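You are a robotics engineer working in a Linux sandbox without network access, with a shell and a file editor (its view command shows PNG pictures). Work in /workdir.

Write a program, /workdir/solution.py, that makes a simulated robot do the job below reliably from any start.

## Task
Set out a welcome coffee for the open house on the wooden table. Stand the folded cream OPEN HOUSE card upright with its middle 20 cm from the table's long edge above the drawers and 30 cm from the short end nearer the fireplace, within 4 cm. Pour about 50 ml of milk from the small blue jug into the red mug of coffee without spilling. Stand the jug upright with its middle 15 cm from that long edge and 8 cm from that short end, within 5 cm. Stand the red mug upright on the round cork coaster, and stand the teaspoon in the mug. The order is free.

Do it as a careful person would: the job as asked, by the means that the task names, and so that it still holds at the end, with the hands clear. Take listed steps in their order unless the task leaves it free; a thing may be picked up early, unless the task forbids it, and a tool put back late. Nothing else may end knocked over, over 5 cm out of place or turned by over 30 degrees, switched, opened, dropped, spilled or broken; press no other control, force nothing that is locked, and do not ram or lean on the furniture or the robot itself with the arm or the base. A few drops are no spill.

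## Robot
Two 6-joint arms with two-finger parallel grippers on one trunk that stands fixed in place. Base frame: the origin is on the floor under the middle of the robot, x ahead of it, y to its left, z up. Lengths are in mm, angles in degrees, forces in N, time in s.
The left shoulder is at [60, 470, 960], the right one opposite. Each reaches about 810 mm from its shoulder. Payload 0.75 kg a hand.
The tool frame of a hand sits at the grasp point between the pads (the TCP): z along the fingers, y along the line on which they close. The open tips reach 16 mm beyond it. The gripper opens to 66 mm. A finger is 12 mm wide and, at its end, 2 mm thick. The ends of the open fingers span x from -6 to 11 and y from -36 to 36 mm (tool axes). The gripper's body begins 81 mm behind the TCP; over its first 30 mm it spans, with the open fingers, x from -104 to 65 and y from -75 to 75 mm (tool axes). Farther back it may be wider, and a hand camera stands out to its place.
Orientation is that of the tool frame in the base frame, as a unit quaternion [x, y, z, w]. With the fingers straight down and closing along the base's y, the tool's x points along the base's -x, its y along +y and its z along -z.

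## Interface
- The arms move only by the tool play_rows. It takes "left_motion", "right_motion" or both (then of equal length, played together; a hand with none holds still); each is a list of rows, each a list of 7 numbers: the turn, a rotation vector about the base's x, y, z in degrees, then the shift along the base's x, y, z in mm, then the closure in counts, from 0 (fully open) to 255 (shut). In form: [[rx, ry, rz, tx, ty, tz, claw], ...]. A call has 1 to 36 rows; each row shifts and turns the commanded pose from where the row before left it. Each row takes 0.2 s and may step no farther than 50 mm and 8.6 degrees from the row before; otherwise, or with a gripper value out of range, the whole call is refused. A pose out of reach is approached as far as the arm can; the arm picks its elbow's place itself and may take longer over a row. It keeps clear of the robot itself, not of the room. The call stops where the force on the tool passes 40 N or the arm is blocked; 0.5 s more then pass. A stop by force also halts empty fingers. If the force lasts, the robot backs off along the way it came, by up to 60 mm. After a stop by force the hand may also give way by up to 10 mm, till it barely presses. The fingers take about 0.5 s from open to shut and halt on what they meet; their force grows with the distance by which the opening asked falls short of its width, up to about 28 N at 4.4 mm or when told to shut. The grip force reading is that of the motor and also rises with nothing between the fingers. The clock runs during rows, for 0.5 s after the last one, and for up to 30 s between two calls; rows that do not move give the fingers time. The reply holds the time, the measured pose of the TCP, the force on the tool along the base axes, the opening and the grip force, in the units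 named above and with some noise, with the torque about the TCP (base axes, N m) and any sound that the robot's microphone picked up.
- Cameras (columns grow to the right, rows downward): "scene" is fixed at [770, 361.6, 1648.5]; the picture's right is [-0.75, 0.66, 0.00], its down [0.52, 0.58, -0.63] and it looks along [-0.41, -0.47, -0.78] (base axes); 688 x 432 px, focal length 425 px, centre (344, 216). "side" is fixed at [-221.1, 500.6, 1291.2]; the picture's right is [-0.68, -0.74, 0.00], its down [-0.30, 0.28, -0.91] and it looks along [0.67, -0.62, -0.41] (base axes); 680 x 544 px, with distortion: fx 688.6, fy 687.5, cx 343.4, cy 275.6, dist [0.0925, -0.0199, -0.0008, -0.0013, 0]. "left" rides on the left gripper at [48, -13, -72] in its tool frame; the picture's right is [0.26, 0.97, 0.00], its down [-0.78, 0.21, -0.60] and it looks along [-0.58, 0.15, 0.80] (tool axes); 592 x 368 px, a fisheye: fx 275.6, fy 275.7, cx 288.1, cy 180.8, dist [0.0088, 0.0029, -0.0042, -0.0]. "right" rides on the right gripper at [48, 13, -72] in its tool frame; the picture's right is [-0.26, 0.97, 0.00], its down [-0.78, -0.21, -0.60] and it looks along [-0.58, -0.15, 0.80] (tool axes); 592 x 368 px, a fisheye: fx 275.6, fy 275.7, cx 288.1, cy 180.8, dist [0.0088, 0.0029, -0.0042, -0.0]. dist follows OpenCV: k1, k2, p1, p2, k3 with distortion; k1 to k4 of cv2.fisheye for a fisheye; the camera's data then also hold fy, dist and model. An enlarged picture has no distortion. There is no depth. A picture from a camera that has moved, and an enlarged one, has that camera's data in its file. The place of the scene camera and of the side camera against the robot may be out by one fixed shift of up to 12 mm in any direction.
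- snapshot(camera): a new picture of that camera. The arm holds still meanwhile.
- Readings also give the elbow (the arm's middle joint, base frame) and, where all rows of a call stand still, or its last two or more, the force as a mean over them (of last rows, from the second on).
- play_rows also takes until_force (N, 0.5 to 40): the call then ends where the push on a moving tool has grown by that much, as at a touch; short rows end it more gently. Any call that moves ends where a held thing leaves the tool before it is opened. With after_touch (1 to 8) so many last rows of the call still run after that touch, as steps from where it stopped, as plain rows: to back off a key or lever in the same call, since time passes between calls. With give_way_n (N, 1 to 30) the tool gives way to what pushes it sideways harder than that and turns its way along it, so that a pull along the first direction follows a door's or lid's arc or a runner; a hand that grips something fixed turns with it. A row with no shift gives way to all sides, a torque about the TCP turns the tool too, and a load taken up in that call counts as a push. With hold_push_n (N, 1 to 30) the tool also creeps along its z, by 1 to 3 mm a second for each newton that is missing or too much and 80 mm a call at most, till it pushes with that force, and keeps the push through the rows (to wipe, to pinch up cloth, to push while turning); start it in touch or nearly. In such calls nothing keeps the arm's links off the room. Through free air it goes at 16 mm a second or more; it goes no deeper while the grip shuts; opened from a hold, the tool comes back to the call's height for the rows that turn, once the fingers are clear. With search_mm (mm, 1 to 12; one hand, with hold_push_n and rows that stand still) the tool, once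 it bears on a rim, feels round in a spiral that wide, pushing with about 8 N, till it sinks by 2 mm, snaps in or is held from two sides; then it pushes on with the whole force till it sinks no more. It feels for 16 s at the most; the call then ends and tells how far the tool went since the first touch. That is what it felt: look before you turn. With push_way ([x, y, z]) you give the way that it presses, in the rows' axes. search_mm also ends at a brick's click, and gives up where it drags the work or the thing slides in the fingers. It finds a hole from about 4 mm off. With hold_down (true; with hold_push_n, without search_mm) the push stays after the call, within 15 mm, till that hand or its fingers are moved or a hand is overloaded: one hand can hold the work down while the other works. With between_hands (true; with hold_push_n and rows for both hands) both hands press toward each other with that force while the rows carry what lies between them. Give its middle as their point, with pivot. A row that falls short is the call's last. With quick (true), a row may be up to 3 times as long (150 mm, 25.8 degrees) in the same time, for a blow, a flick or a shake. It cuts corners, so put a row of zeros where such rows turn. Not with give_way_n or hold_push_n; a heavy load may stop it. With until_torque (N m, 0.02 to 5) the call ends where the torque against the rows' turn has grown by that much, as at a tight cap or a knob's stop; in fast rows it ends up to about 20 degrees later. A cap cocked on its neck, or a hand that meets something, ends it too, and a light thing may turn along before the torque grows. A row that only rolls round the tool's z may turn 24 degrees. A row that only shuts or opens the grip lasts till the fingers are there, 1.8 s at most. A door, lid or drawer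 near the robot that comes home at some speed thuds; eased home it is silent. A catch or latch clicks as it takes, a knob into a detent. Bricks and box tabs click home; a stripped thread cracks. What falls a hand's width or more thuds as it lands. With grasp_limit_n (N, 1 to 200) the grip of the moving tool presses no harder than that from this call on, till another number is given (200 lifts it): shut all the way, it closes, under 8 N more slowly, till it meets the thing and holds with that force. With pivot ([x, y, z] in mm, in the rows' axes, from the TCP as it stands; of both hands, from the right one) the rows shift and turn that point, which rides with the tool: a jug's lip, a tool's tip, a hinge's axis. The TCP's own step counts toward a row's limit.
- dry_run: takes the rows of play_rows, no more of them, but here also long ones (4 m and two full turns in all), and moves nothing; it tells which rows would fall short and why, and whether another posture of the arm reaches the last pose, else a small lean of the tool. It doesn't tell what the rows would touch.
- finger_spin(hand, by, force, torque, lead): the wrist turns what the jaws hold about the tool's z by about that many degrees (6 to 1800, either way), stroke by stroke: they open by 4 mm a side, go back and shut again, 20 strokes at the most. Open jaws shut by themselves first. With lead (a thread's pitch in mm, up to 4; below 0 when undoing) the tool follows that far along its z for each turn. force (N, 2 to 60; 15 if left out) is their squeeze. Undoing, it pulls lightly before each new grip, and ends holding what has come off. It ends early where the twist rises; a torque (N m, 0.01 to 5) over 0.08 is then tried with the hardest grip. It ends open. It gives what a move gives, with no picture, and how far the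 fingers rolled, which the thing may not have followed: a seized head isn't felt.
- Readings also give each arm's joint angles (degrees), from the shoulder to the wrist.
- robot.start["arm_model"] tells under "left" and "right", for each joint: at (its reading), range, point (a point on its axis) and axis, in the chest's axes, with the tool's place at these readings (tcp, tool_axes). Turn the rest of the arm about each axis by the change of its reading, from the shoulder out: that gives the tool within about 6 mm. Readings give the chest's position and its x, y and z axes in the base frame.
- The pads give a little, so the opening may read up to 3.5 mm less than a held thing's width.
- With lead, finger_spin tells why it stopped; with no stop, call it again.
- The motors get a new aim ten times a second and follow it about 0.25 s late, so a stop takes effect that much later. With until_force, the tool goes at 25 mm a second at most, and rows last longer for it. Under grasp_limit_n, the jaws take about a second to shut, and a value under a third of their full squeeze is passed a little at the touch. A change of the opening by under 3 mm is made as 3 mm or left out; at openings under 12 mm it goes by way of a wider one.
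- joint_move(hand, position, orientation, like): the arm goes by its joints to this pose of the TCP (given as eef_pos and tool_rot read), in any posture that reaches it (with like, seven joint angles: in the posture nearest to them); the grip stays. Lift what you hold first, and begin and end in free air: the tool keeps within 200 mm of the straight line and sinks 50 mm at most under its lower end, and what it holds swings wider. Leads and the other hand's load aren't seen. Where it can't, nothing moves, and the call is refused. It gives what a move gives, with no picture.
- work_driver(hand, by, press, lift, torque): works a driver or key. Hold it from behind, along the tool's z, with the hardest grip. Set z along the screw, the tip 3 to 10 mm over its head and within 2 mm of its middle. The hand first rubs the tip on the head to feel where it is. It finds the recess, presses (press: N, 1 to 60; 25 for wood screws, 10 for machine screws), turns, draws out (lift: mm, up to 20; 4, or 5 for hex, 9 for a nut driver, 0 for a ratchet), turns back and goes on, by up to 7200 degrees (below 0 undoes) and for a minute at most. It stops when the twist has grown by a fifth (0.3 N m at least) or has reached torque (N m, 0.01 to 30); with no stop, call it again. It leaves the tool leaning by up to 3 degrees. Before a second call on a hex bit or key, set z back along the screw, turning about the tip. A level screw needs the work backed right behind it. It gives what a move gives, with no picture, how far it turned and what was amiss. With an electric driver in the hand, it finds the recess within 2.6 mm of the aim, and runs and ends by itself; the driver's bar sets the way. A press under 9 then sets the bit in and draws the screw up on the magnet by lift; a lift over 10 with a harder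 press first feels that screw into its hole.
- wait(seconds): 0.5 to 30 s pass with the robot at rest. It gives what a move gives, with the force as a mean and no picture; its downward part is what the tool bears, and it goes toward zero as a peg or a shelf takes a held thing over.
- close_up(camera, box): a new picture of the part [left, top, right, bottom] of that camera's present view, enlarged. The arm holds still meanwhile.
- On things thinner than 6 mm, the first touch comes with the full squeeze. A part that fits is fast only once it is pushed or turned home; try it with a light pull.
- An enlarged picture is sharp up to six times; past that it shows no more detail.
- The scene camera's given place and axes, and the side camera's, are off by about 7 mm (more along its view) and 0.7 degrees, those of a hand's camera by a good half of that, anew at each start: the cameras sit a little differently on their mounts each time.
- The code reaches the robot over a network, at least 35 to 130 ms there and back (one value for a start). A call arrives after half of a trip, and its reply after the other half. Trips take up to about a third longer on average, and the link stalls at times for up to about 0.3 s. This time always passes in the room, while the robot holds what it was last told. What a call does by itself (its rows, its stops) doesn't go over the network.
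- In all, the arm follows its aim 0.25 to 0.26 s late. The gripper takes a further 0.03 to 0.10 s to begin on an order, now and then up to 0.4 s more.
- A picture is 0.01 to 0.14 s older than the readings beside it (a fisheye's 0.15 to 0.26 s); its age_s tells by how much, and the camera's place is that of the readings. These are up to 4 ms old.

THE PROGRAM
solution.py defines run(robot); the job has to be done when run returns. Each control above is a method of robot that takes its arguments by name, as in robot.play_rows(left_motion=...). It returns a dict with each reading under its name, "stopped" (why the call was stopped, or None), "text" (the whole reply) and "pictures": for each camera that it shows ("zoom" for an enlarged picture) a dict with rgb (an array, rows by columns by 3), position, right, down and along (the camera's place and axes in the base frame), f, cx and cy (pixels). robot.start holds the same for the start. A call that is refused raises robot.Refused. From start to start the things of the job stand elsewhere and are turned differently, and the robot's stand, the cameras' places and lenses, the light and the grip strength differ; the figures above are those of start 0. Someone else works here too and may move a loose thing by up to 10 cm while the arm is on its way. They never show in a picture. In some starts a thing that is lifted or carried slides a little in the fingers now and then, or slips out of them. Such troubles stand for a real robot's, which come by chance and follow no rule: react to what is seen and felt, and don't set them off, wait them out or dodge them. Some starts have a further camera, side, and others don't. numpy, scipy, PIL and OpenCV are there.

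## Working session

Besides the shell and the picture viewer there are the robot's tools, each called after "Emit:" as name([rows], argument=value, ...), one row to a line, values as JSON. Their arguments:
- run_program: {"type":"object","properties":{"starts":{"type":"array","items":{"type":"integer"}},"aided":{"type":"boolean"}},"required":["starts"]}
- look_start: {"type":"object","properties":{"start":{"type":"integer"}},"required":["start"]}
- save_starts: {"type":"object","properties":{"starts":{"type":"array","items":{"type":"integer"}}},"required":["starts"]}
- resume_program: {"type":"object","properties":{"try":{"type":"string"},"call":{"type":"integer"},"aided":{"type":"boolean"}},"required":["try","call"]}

Start 0 reads:
t: 0.0
left_eef_pos: [340.5, 243.4, 1061.8]
left_tool_rot: [0.001, 1.0, 0.003, -0.004]
left_ft_force: [-0.5, 0.1, -0.3]
left_ft_torque: [-0.04, -0.02, 0.0]
left_width: 66.0
left_finger_force: 0.1
left_joint angles: [38.9, 0.6, 0.0, 89.0, 0.0, 91.1, 38.8]
left_elbow: [109.2, 430.1, 1258.9]
right_eef_pos: [363.9, -672.1, 1076.6]
right_tool_rot: [0.0, 1.0, 0.01, -0.016]
right_ft_force: [-1.0, 0.5, 0.5]
right_ft_torque: [-0.05, -0.03, -0.01]
right_width: 66.0
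right_finger_force: 0.2
right_joint angles: [-33.6, 2.6, 0.0, 83.7, 0.0, 95.9, -33.6]
right_elbow: [120.8, -511.1, 1257.0]
chest position: [0.1, 0.0, 959.9]
chest axes: [[1.0, -0.0002, 0.0], [0.0002, 1.0, 0.0], [0.0, 0.0, 1.0]]
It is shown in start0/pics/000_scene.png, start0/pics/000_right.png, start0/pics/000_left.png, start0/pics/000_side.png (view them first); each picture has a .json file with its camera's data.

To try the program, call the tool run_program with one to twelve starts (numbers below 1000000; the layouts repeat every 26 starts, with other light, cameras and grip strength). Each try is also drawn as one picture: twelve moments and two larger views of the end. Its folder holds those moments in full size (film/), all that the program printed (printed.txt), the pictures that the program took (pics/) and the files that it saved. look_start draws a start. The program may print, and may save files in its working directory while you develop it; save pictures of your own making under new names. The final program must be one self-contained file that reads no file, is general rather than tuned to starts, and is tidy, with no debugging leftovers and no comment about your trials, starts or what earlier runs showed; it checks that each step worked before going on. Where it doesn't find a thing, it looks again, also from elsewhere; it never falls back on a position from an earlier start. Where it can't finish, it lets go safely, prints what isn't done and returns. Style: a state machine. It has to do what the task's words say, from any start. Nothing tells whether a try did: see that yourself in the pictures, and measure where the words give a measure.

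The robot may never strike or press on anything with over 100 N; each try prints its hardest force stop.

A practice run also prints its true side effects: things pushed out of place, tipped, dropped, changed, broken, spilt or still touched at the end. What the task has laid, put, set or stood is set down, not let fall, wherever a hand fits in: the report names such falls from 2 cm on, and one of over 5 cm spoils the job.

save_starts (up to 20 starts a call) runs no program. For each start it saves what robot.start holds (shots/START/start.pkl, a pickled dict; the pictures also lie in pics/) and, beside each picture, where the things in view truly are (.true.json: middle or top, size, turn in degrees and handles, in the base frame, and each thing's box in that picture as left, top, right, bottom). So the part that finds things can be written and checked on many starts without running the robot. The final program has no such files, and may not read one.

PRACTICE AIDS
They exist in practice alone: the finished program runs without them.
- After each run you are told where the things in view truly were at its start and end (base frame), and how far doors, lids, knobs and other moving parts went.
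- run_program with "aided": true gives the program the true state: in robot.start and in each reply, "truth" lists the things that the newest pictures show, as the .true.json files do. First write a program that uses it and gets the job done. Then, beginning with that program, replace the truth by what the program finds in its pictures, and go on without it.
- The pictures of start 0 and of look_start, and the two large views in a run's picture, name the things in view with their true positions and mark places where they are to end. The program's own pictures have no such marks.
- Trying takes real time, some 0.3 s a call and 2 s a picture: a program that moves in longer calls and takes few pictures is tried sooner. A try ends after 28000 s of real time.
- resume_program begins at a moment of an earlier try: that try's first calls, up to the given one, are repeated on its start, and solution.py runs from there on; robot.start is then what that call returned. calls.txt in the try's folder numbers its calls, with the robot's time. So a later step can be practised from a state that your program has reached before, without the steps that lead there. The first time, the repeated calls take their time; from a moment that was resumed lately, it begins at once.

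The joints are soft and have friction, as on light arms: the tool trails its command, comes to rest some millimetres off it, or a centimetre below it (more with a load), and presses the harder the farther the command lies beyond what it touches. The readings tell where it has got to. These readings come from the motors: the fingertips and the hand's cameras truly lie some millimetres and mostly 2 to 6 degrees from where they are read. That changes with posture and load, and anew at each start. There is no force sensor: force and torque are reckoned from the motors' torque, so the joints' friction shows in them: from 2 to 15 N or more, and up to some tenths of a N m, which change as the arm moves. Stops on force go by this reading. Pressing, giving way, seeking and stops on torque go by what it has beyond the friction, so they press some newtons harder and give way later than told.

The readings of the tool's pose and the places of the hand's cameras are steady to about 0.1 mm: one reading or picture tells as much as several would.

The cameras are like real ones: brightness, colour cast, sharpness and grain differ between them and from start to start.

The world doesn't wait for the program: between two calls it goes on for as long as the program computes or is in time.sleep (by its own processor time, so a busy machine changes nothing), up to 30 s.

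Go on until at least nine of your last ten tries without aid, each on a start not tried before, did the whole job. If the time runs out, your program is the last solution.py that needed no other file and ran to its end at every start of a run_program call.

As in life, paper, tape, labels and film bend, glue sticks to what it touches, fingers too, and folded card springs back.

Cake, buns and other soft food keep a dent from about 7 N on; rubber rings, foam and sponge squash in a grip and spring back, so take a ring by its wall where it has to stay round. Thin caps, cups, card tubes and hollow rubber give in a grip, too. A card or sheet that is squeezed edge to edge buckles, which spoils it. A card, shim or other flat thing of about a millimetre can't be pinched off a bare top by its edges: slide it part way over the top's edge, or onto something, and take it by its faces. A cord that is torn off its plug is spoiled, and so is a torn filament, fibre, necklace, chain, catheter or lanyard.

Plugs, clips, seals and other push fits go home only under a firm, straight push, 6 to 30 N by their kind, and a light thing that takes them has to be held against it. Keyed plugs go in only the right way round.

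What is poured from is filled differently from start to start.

```bash
cd /workdir; ls -laR . | head -50; nproc; free -g; python3 -c "import cv2, numpy, scipy; print(cv2.__version__, numpy.__version__, scipy.__version__)"; python3 --version; pip list 2>/dev/null
```

```text
.:
total 16
drwxr-xr-x  4 agent agent 4096 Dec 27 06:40 .
drwxr-xr-x 22 root  root  4096 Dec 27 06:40 ..
drwxr-xr-x  2 agent agent 4096 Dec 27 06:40 pics
drwxr-xr-x  3 agent agent 4096 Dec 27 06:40 start0

./pics:
total 8
drwxr-xr-x 2 agent agent 4096 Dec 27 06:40 .
drwxr-xr-x 4 agent agent 4096 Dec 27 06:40 ..

./start0:
total 12
drwxr-xr-x 3 agent agent 4096 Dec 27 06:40 .
drwxr-xr-x 4 agent agent 4096 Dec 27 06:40 ..
drwxr-xr-x 2 agent agent 4096 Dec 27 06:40 pics

./start0/pics:
total 1584
drwxr-xr-x 2 agent agent   4096 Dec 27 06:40 .
drwxr-xr-x 3 agent agent   4096 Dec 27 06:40 ..
-rw-r--r-- 1 agent agent    269 Jan  1  1970 000_left.json
-rw-r--r-- 1 agent agent 300423 Jan  1  1970 000_left.png
-rw-r--r-- 1 agent agent    272 Jan  1  1970 000_right.json
-rw-r--r-- 1 agent agent 318914 Jan  1  1970 000_right.png
-rw-r--r-- 1 agent agent    196 Jan  1  1970 000_scene.json
-rw-r--r-- 1 agent agent 487681 Jan  1  1970 000_scene.png
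-rw-r--r-- 1 agent agent    277 Jan  1  1970 000_side.json
-rw-r--r-- 1 agent agent 482883 Jan  1  1970 000_side.png
2
               total        used        free      shared  buff/cache   available
Mem:               3           0           3           0           0           3
Swap:              0           0           0
4.12.0 2.3.5 1.16.1
Python 3.13.15
```

View /workdir/start0/pics/000_scene.png

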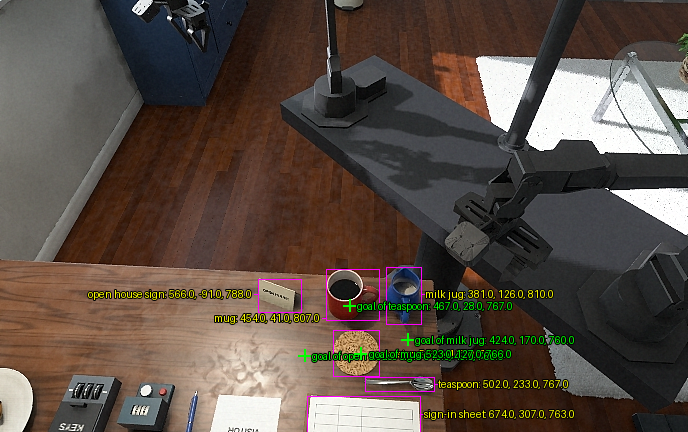

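View /workdir/start0/pics/000_right.png

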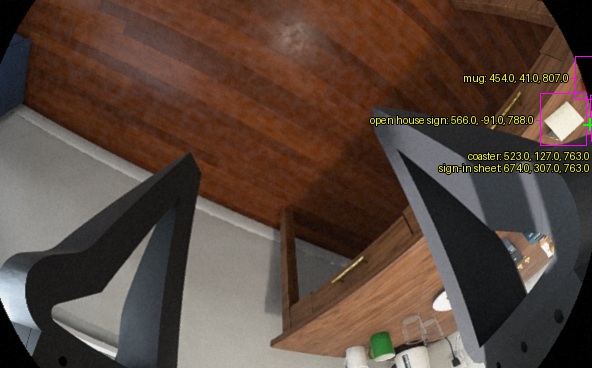

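View /workdir/start0/pics/000_left.png

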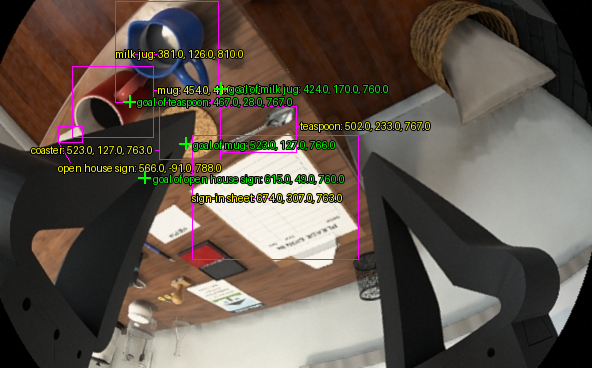

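View /workdir/start0/pics/000_side.png

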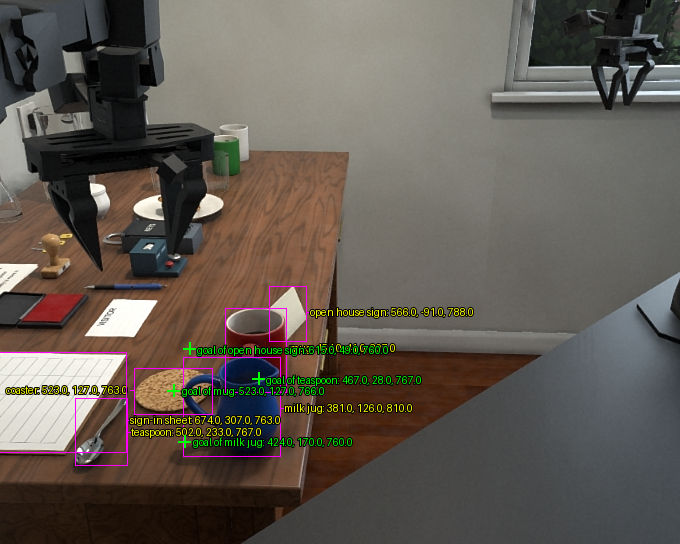

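Emit:
save_starts(starts=[0,1,2,3,4,5,6,7,8,9,10,11,12,13,14,15,16,17,18,19])

```text
shots/0: start.pkl, pics/000_scene.true.json, pics/000_right.true.json, pics/000_left.true.json, pics/000_side.true.json
shots/1: start.pkl, pics/000_scene.true.json, pics/000_right.true.json, pics/000_left.true.json, pics/000_side.true.json
shots/2: start.pkl, pics/000_scene.true.json, pics/000_right.true.json, pics/000_left.true.json, pics/000_side.true.json
shots/3: start.pkl, pics/000_scene.true.json, pics/000_right.true.json, pics/000_left.true.json, pics/000_side.true.json
shots/4: start.pkl, pics/000_scene.true.json, pics/000_right.true.json, pics/000_left.true.json, pics/000_side.true.json
shots/5: start.pkl, pics/000_scene.true.json, pics/000_right.true.json, pics/000_left.true.json, pics/000_side.true.json
shots/6: start.pkl, pics/000_scene.true.json, pics/000_right.true.json, pics/000_left.true.json, pics/000_side.true.json
shots/7: start.pkl, pics/000_scene.true.json, pics/000_right.true.json, pics/000_left.true.json, pics/000_side.true.json
shots/8: start.pkl, pics/000_scene.true.json, pics/000_right.true.json, pics/000_left.true.json, pics/000_side.true.json
shots/9: start.pkl, pics/000_scene.true.json, pics/000_right.true.json, pics/000_left.true.json, pics/000_side.true.json
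shots/10: start.pkl, pics/000_scene.true.json, pics/000_right.true.json, pics/000_left.true.json, pics/000_side.true.json
shots/11: start.pkl, pics/000_scene.true.json, pics/000_right.true.json, pics/000_left.true.json, pics/000_side.true.json
shots/12: start.pkl, pics/000_scene.true.json, pics/000_right.true.json, pics/000_left.true.json, pics/000_side.true.json
shots/13: start.pkl, pics/000_scene.true.json, pics/000_right.true.json, pics/000_left.true.json, pics/000_side.true.json
shots/14: start.pkl, pics/000_scene.true.json, pics/000_right.true.json, pics/000_left.true.json, pics/000_side.true.json
shots/15: start.pkl, pics/000_scene.true.json, pics/000_right.true.json, pics/000_left.true.json, pics/000_side.true.json
shots/16: start.pkl, pics/000_scene.true.json, pics/000_right.true.json, pics/000_left.true.json, pics/000_side.true.json
shots/17: start.pkl, pics/000_scene.true.json, pics/000_right.true.json, pics/000_left.true.json, pics/000_side.true.json
shots/18: start.pkl, pics/000_scene.true.json, pics/000_right.true.json, pics/000_left.true.json, pics/000_side.true.json
shots/19: start.pkl, pics/000_scene.true.json, pics/000_right.true.json, pics/000_left.true.json, pics/000_side.true.json
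```

```bash
cd /workdir; cat start0/pics/*.json; ls -R shots | head -40
```

```text
{"position": [292.5, 230.5, 1134.8], "right": [-0.2555, 0.9668, 0.0083], "down": [0.7813, 0.2014, 0.591], "along": [0.5696, 0.1574, -0.8067], "f": 275.6, "cx": 288.1, "cy": 180.8, "fy": 275.7, "dist": [0.0088, 0.0029, -0.0042, -0.0], "model": "fisheye", "age_s": 0.231}{"position": [316.9, -660.6, 1150.3], "right": [0.2559, 0.9667, 0.0115], "down": [0.7941, -0.2169, 0.5679], "along": [0.5514, -0.1362, -0.8231], "f": 275.6, "cx": 288.1, "cy": 180.8, "fy": 275.7, "dist": [0.0088, 0.0029, -0.0042, -0.0], "model": "fisheye", "age_s": 0.176}{"position": [770.0, 361.6, 1648.5], "right": [-0.7492, 0.6623, 0.0], "down": [0.5164, 0.5841, -0.6263], "along": [-0.4148, -0.4692, -0.7796], "f": 424.8, "cx": 344.0, "cy": 216.0, "age_s": 0.078}{"position": [-221.1, 500.6, 1291.2], "right": [-0.6775, -0.7355, 0.0], "down": [-0.3028, 0.279, -0.9113], "along": [0.6702, -0.6174, -0.4118], "f": 688.6, "cx": 343.4, "cy": 275.6, "fy": 687.5, "dist": [0.0925, -0.0199, -0.0008, -0.0013, 0], "model": "radial", "age_s": 0.066}shots:
0
1
10
11
12
13
14
15
16
17
18
19
2
3
4
5
6
7
8
9

shots/0:
pics
start.pkl

shots/0/pics:
000_left.json
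000_left.png
000_left.true.json
000_right.json
000_right.png
000_right.true.json
000_scene.json
000_scene.png
000_scene.true.json
000_side.json
000_side.png
000_side.true.json
```

Emit:
save_starts(starts=[20,21,22,23,24,25,26,27,28,29,30,31,32,33,34,35,36,37,38,39])

```text
shots/20: start.pkl, pics/000_scene.true.json, pics/000_right.true.json, pics/000_left.true.json, pics/000_side.true.json
shots/21: start.pkl, pics/000_scene.true.json, pics/000_right.true.json, pics/000_left.true.json, pics/000_side.true.json
shots/22: start.pkl, pics/000_scene.true.json, pics/000_right.true.json, pics/000_left.true.json, pics/000_side.true.json
shots/23: start.pkl, pics/000_scene.true.json, pics/000_right.true.json, pics/000_left.true.json, pics/000_side.true.json
shots/24: start.pkl, pics/000_scene.true.json, pics/000_right.true.json, pics/000_left.true.json, pics/000_side.true.json
shots/25: start.pkl, pics/000_scene.true.json, pics/000_right.true.json, pics/000_left.true.json, pics/000_side.true.json
shots/26: start.pkl, pics/000_scene.true.json, pics/000_right.true.json, pics/000_left.true.json, pics/000_side.true.json
shots/27: start.pkl, pics/000_scene.true.json, pics/000_right.true.json, pics/000_left.true.json, pics/000_side.true.json
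shots/28: start.pkl, pics/000_scene.true.json, pics/000_right.true.json, pics/000_left.true.json, pics/000_side.true.json
shots/29: start.pkl, pics/000_scene.true.json, pics/000_right.true.json, pics/000_left.true.json, pics/000_side.true.json
shots/30: start.pkl, pics/000_scene.true.json, pics/000_right.true.json, pics/000_left.true.json, pics/000_side.true.json
shots/31: start.pkl, pics/000_scene.true.json, pics/000_right.true.json, pics/000_left.true.json, pics/000_side.true.json
shots/32: start.pkl, pics/000_scene.true.json, pics/000_right.true.json, pics/000_left.true.json, pics/000_side.true.json
shots/33: start.pkl, pics/000_scene.true.json, pics/000_right.true.json, pics/000_left.true.json, pics/000_side.true.json
shots/34: start.pkl, pics/000_scene.true.json, pics/000_right.true.json, pics/000_left.true.json, pics/000_side.true.json
shots/35: start.pkl, pics/000_scene.true.json, pics/000_right.true.json, pics/000_left.true.json, pics/000_side.true.json
shots/36: start.pkl, pics/000_scene.true.json, pics/000_right.true.json, pics/000_left.true.json, pics/000_side.true.json
shots/37: start.pkl, pics/000_scene.true.json, pics/000_right.true.json, pics/000_left.true.json, pics/000_side.true.json
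shots/38: start.pkl, pics/000_scene.true.json, pics/000_right.true.json, pics/000_left.true.json, pics/000_side.true.json
shots/39: start.pkl, pics/000_scene.true.json, pics/000_right.true.json, pics/000_left.true.json, pics/000_side.true.json
```

```bash
cd /workdir; cat shots/0/pics/000_scene.true.json; echo; cat shots/0/pics/000_left.true.json; echo; python3 -c "
import pickle, pprint
s=pickle.load(open('shots/0/start.pkl','rb'))
for k,v in s.items():
    if k=='pictures':
        for c,p in v.items(): print(c,{a:(b.shape if a=='rgb' else b) for a,b in p.items()})
    else: print(k); pprint.pprint(v,width=200)
"
```

```text
{"time_s": 0.0, "things": [{"name": "open house sign", "centre": [566.0, -91.0, 788.0], "size": [90.0, 46.0, 55.0], "yaw": 117.0, "tilt": 0, "foot_top_z": [760.0, 815.0], "handles": [[566.0, -91.0, 808.0]], "box": [258, 279, 301, 312]}, {"name": "milk jug", "centre": [381.0, 126.0, 810.0], "size": [115.0, 75.0, 100.0], "yaw": 45.0, "tilt": 0, "foot_top_z": [760.0, 860.0], "handles": [[418.0, 164.0, 824.0]], "box": [386, 267, 421, 324]}, {"name": "mug", "centre": [454.0, 41.0, 807.0], "size": [116.0, 78.0, 95.0], "yaw": 135.0, "tilt": 0, "foot_top_z": [760.0, 855.0], "handles": [[416.0, 79.0, 815.0]], "box": [326, 269, 379, 320]}, {"name": "coaster", "top": [523.0, 127.0, 766.0], "size": [80.0, 80.0], "yaw": 45.0}, {"name": "teaspoon", "centre": [502.0, 233.0, 767.0], "size": [140.0, 29.0, 14.0], "yaw": 135.0, "tilt": 0, "foot_top_z": [760.0, 774.0], "handles": [[516.0, 220.0, 767.0]], "box": [365, 377, 434, 391]}, {"name": "coffee mug", "top": [467.0, 28.0, 767.0], "size": [51.0, 51.0], "yaw": 135.0}, {"name": "coaster", "centre": [523.0, 127.0, 763.0], "size": [100.0, 100.0, 6.0], "yaw": 45.0, "tilt": 0, "foot_top_z": [760.0, 766.0], "box": [333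, 330, 379, 376]}, {"name": "sign-in sheet", "centre": [674.0, 307.0, 763.0], "corners": [[697.0, 482.0, 764.0], [499.0, 285.0, 763.0], [652.0, 132.0, 764.0], [849.0, 329.0, 764.0]], "top_z": 764.0, "own_corners": [[499.0, 285.0, 763.0], [652.0, 132.0, 764.0], [849.0, 329.0, 764.0], [697.0, 482.0, 764.0]], "lies_open": 1.0, "box": [307, 396, 420, 432]}]}
{"time_s": 0.0, "things": [{"name": "open house sign", "centre": [566.0, -91.0, 788.0], "size": [90.0, 46.0, 55.0], "yaw": 117.0, "tilt": 0, "foot_top_z": [760.0, 815.0], "handles": [[566.0, -91.0, 808.0]], "box": [58, 126, 82, 142]}, {"name": "milk jug", "centre": [381.0, 126.0, 810.0], "size": [115.0, 75.0, 100.0], "yaw": 45.0, "tilt": 0, "foot_top_z": [760.0, 860.0], "handles": [[418.0, 164.0, 824.0]], "box": [115, 1, 218, 102]}, {"name": "mug", "centre": [454.0, 41.0, 807.0], "size": [116.0, 78.0, 95.0], "yaw": 135.0, "tilt": 0, "foot_top_z": [760.0, 855.0], "handles": [[416.0, 79.0, 815.0]], "box": [72, 66, 153, 137]}, {"name": "coaster", "top": [523.0, 127.0, 766.0], "size": [80.0, 80.0], "yaw": 45.0}, {"name": "teaspoon", "centre": [502.0, 233.0, 767.0], "size": [140.0, 29.0, 14.0], "yaw": 135.0, "tilt": 0, "foot_top_z": [760.0, 774.0], "handles": [[516.0, 220.0, 767.0]], "box": [220, 106, 296, 152]}, {"name": "coffee mug", "top": [467.0, 28.0, 767.0], "size": [51.0, 51.0], "yaw": 135.0}, {"name": "coaster", "centre": [523.0, 127.0, 763.0], "size": [100.0, 100.0, 6.0], "yaw": 45.0, "tilt": 0, "foot_top_z": [760.0, 766.0], "box": [159, 100, 220, 159]}, {"name": "sign-in sheet", "centre": [674.0, 307.0, 763.0], "corners": [[697.0, 482.0, 764.0], [499.0, 285.0, 763.0], [652.0, 132.0, 764.0], [849.0, 329.0, 764.0]], "top_z": 764.0, "own_corners": [[499.0, 285.0, 763.0], [652.0, 132.0, 764.0], [849.0, 329.0, 764.0], [697.0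, 482.0, 764.0]], "lies_open": 1.0, "box": [192, 135, 358, 259]}]}
stopped
None
text
('t: 0.0\n'
 'left_eef_pos: [340.5, 243.4, 1061.8]\n'
 'left_tool_rot: [0.001, 1.0, 0.003, -0.004]\n'
 'left_ft_force: [-0.5, 0.1, -0.3]\n'
 'left_ft_torque: [-0.04, -0.02, 0.0]\n'
 'left_width: 66.0\n'
 'left_finger_force: 0.1\n'
 'left_joint angles: [38.9, 0.6, 0.0, 89.0, 0.0, 91.1, 38.8]\n'
 'left_elbow: [109.2, 430.1, 1258.9]\n'
 'right_eef_pos: [363.9, -672.1, 1076.6]\n'
 'right_tool_rot: [0.0, 1.0, 0.01, -0.016]\n'
 'right_ft_force: [-1.0, 0.5, 0.5]\n'
 'right_ft_torque: [-0.05, -0.03, -0.01]\n'
 'right_width: 66.0\n'
 'right_finger_force: 0.2\n'
 'right_joint angles: [-33.6, 2.6, 0.0, 83.7, 0.0, 95.9, -33.6]\n'
 'right_elbow: [120.8, -511.1, 1257.0]\n'
 'chest position: [0.1, 0.0, 959.9]\n'
 'chest axes: [[1.0, -0.0002, 0.0], [0.0002, 1.0, 0.0], [0.0, 0.0, 1.0]]')
t
0.0
left_eef_pos
[340.5, 243.4, 1061.8]
left_tool_rot
[0.001, 1.0, 0.003, -0.004]
left_ft_force
[-0.5, 0.1, -0.3]
left_ft_torque
[-0.04, -0.02, 0.0]
left_width
66.0
left_finger_force
0.1
left_joint angles
[38.9, 0.6, 0.0, 89.0, 0.0, 91.1, 38.8]
left_elbow
[109.2, 430.1, 1258.9]
right_eef_pos
[363.9, -672.1, 1076.6]
right_tool_rot
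[0.0, 1.0, 0.01, -0.016]
right_ft_force
[-1.0, 0.5, 0.5]
right_ft_torque
[-0.05, -0.03, -0.01]
right_width
66.0
right_finger_force
0.2
right_joint angles
[-33.6, 2.6, 0.0, 83.7, 0.0, 95.9, -33.6]
right_elbow
[120.8, -511.1, 1257.0]
chest position
[0.1, 0.0, 959.9]
chest axes
[[1.0, -0.0002, 0.0], [0.0002, 1.0, 0.0], [0.0, 0.0, 1.0]]
scene {'position': array([ 770. ,  361.6, 1648.5]), 'right': array([-0.7492,  0.6623,  0.    ]), 'down': array([ 0.5164,  0.5841, -0.6263]), 'along': array([-0.4148, -0.4692, -0.7796]), 'f': 424.8, 'cx': 344.0, 'cy': 216.0, 'age_s': 0.078, 'rgb': (432, 688, 3)}
right {'position': array([ 316.9, -660.6, 1150.3]), 'right': array([0.2559, 0.9667, 0.0115]), 'down': array([ 0.7941, -0.2169,  0.5679]), 'along': array([ 0.5514, -0.1362, -0.8231]), 'f': 275.6, 'cx': 288.1, 'cy': 180.8, 'fy': 275.7, 'dist': array([ 0.0088,  0.0029, -0.0042, -0.    ]), 'model': 'fisheye', 'age_s': 0.176, 'rgb': (368, 592, 3)}
left {'position': array([ 292.5,  230.5, 1134.8]), 'right': array([-0.2555,  0.9668,  0.0083]), 'down': array([0.7813, 0.2014, 0.591 ]), 'along': array([ 0.5696,  0.1574, -0.8067]), 'f': 275.6, 'cx': 288.1, 'cy': 180.8, 'fy': 275.7, 'dist': array([ 0.0088,  0.0029, -0.0042, -0.    ]), 'model': 'fisheye', 'age_s': 0.231, 'rgb': (368, 592, 3)}
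side {'position': array([-221.1,  500.6, 1291.2]), 'right': array([-0.6775, -0.7355,  0.    ]), 'down': array([-0.3028,  0.279 , -0.9113]), 'along': array([ 0.6702, -0.6174, -0.4118]), 'f': 688.6, 'cx': 343.4, 'cy': 275.6, 'fy': 687.5, 'dist': array([ 0.0925, -0.0199, -0.0008, -0.0013,  0.    ]), 'model': 'radial', 'age_s': 0.066, 'rgb': (544, 680, 3)}
arm_model
{'left': {'at': [38.95, 0.63, 0.0, 88.96, 0.02, 91.11, 38.83],
          'axis': [[0.0, 0.0, -1.0], [0.6286, 0.7777, 0.0], [0.0, 0.0, 0.0], [0.6286, 0.7777, 0.0], [-0.7777, 0.6286, -0.0073], [0.6286, 0.7777, -0.0003], [0.0096, -0.0074, 0.9999]],
          'point': [[60.0, 470.0, -48.0], [60.0, 470.0, 0.0], [60.0, 470.0, 0.0], [108.9, 430.5, 299.3], [264.4, 304.8, 300.8], [342.2, 241.9, 301.5], [341.2, 242.7, 196.8]],
          'range': [[-175.0, 175.0], [-104.0, 70.0], [0.0, 0.0], [2.0, 178.0], [-175.0, 175.0], [-105.0, 126.0], [-175.0, 175.0]],
          'slides': [False, False, False, False, False, False, False],
          'tcp': [340.3, 243.4, 101.8],
          'tool_axes': [[-1.0, 0.0013, 0.0088], [0.0013, 1.0, 0.0074], [-0.0088, 0.0074, -0.9999]]},
 'right': {'at': [-33.6, 2.62, 0.0, 83.7, 0.01, 95.88, -33.61],
           'axis': [[0.0, 0.0, 1.0], [0.5534, 0.8329, 0.0], [0.0, 0.0, 0.0], [0.5534, 0.8329, 0.0], [0.8312, -0.5522, 0.0642], [0.5534, 0.8329, 0.0002], [-0.0319, 0.0214, -0.9993]],
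           'point': [[60.0, -470.0, -48.1], [60.0, -470.0, 0.0], [60.0, -470.0, 0.0], [121.0, -510.5, 297.0], [287.2, -620.9, 309.8], [370.3, -676.2, 316.2], [367.0, -673.9, 211.6]],
           'range': [[-175.0, 175.0], [-104.0, 70.0], [0.0, 0.0], [2.0, 178.0], [-175.0, 175.0], [-105.0, 126.0], [-175.0, 175.0]],
           'slides': [False, False, False, False, False, False, False],
           'tcp': [364.0, -671.9, 116.6],
           'tool_axes': [[-0.9995, 0.0002, 0.0311], [0.0008, 0.9998, 0.0214], [-0.0311, 0.0214, -0.9993]]}}
```

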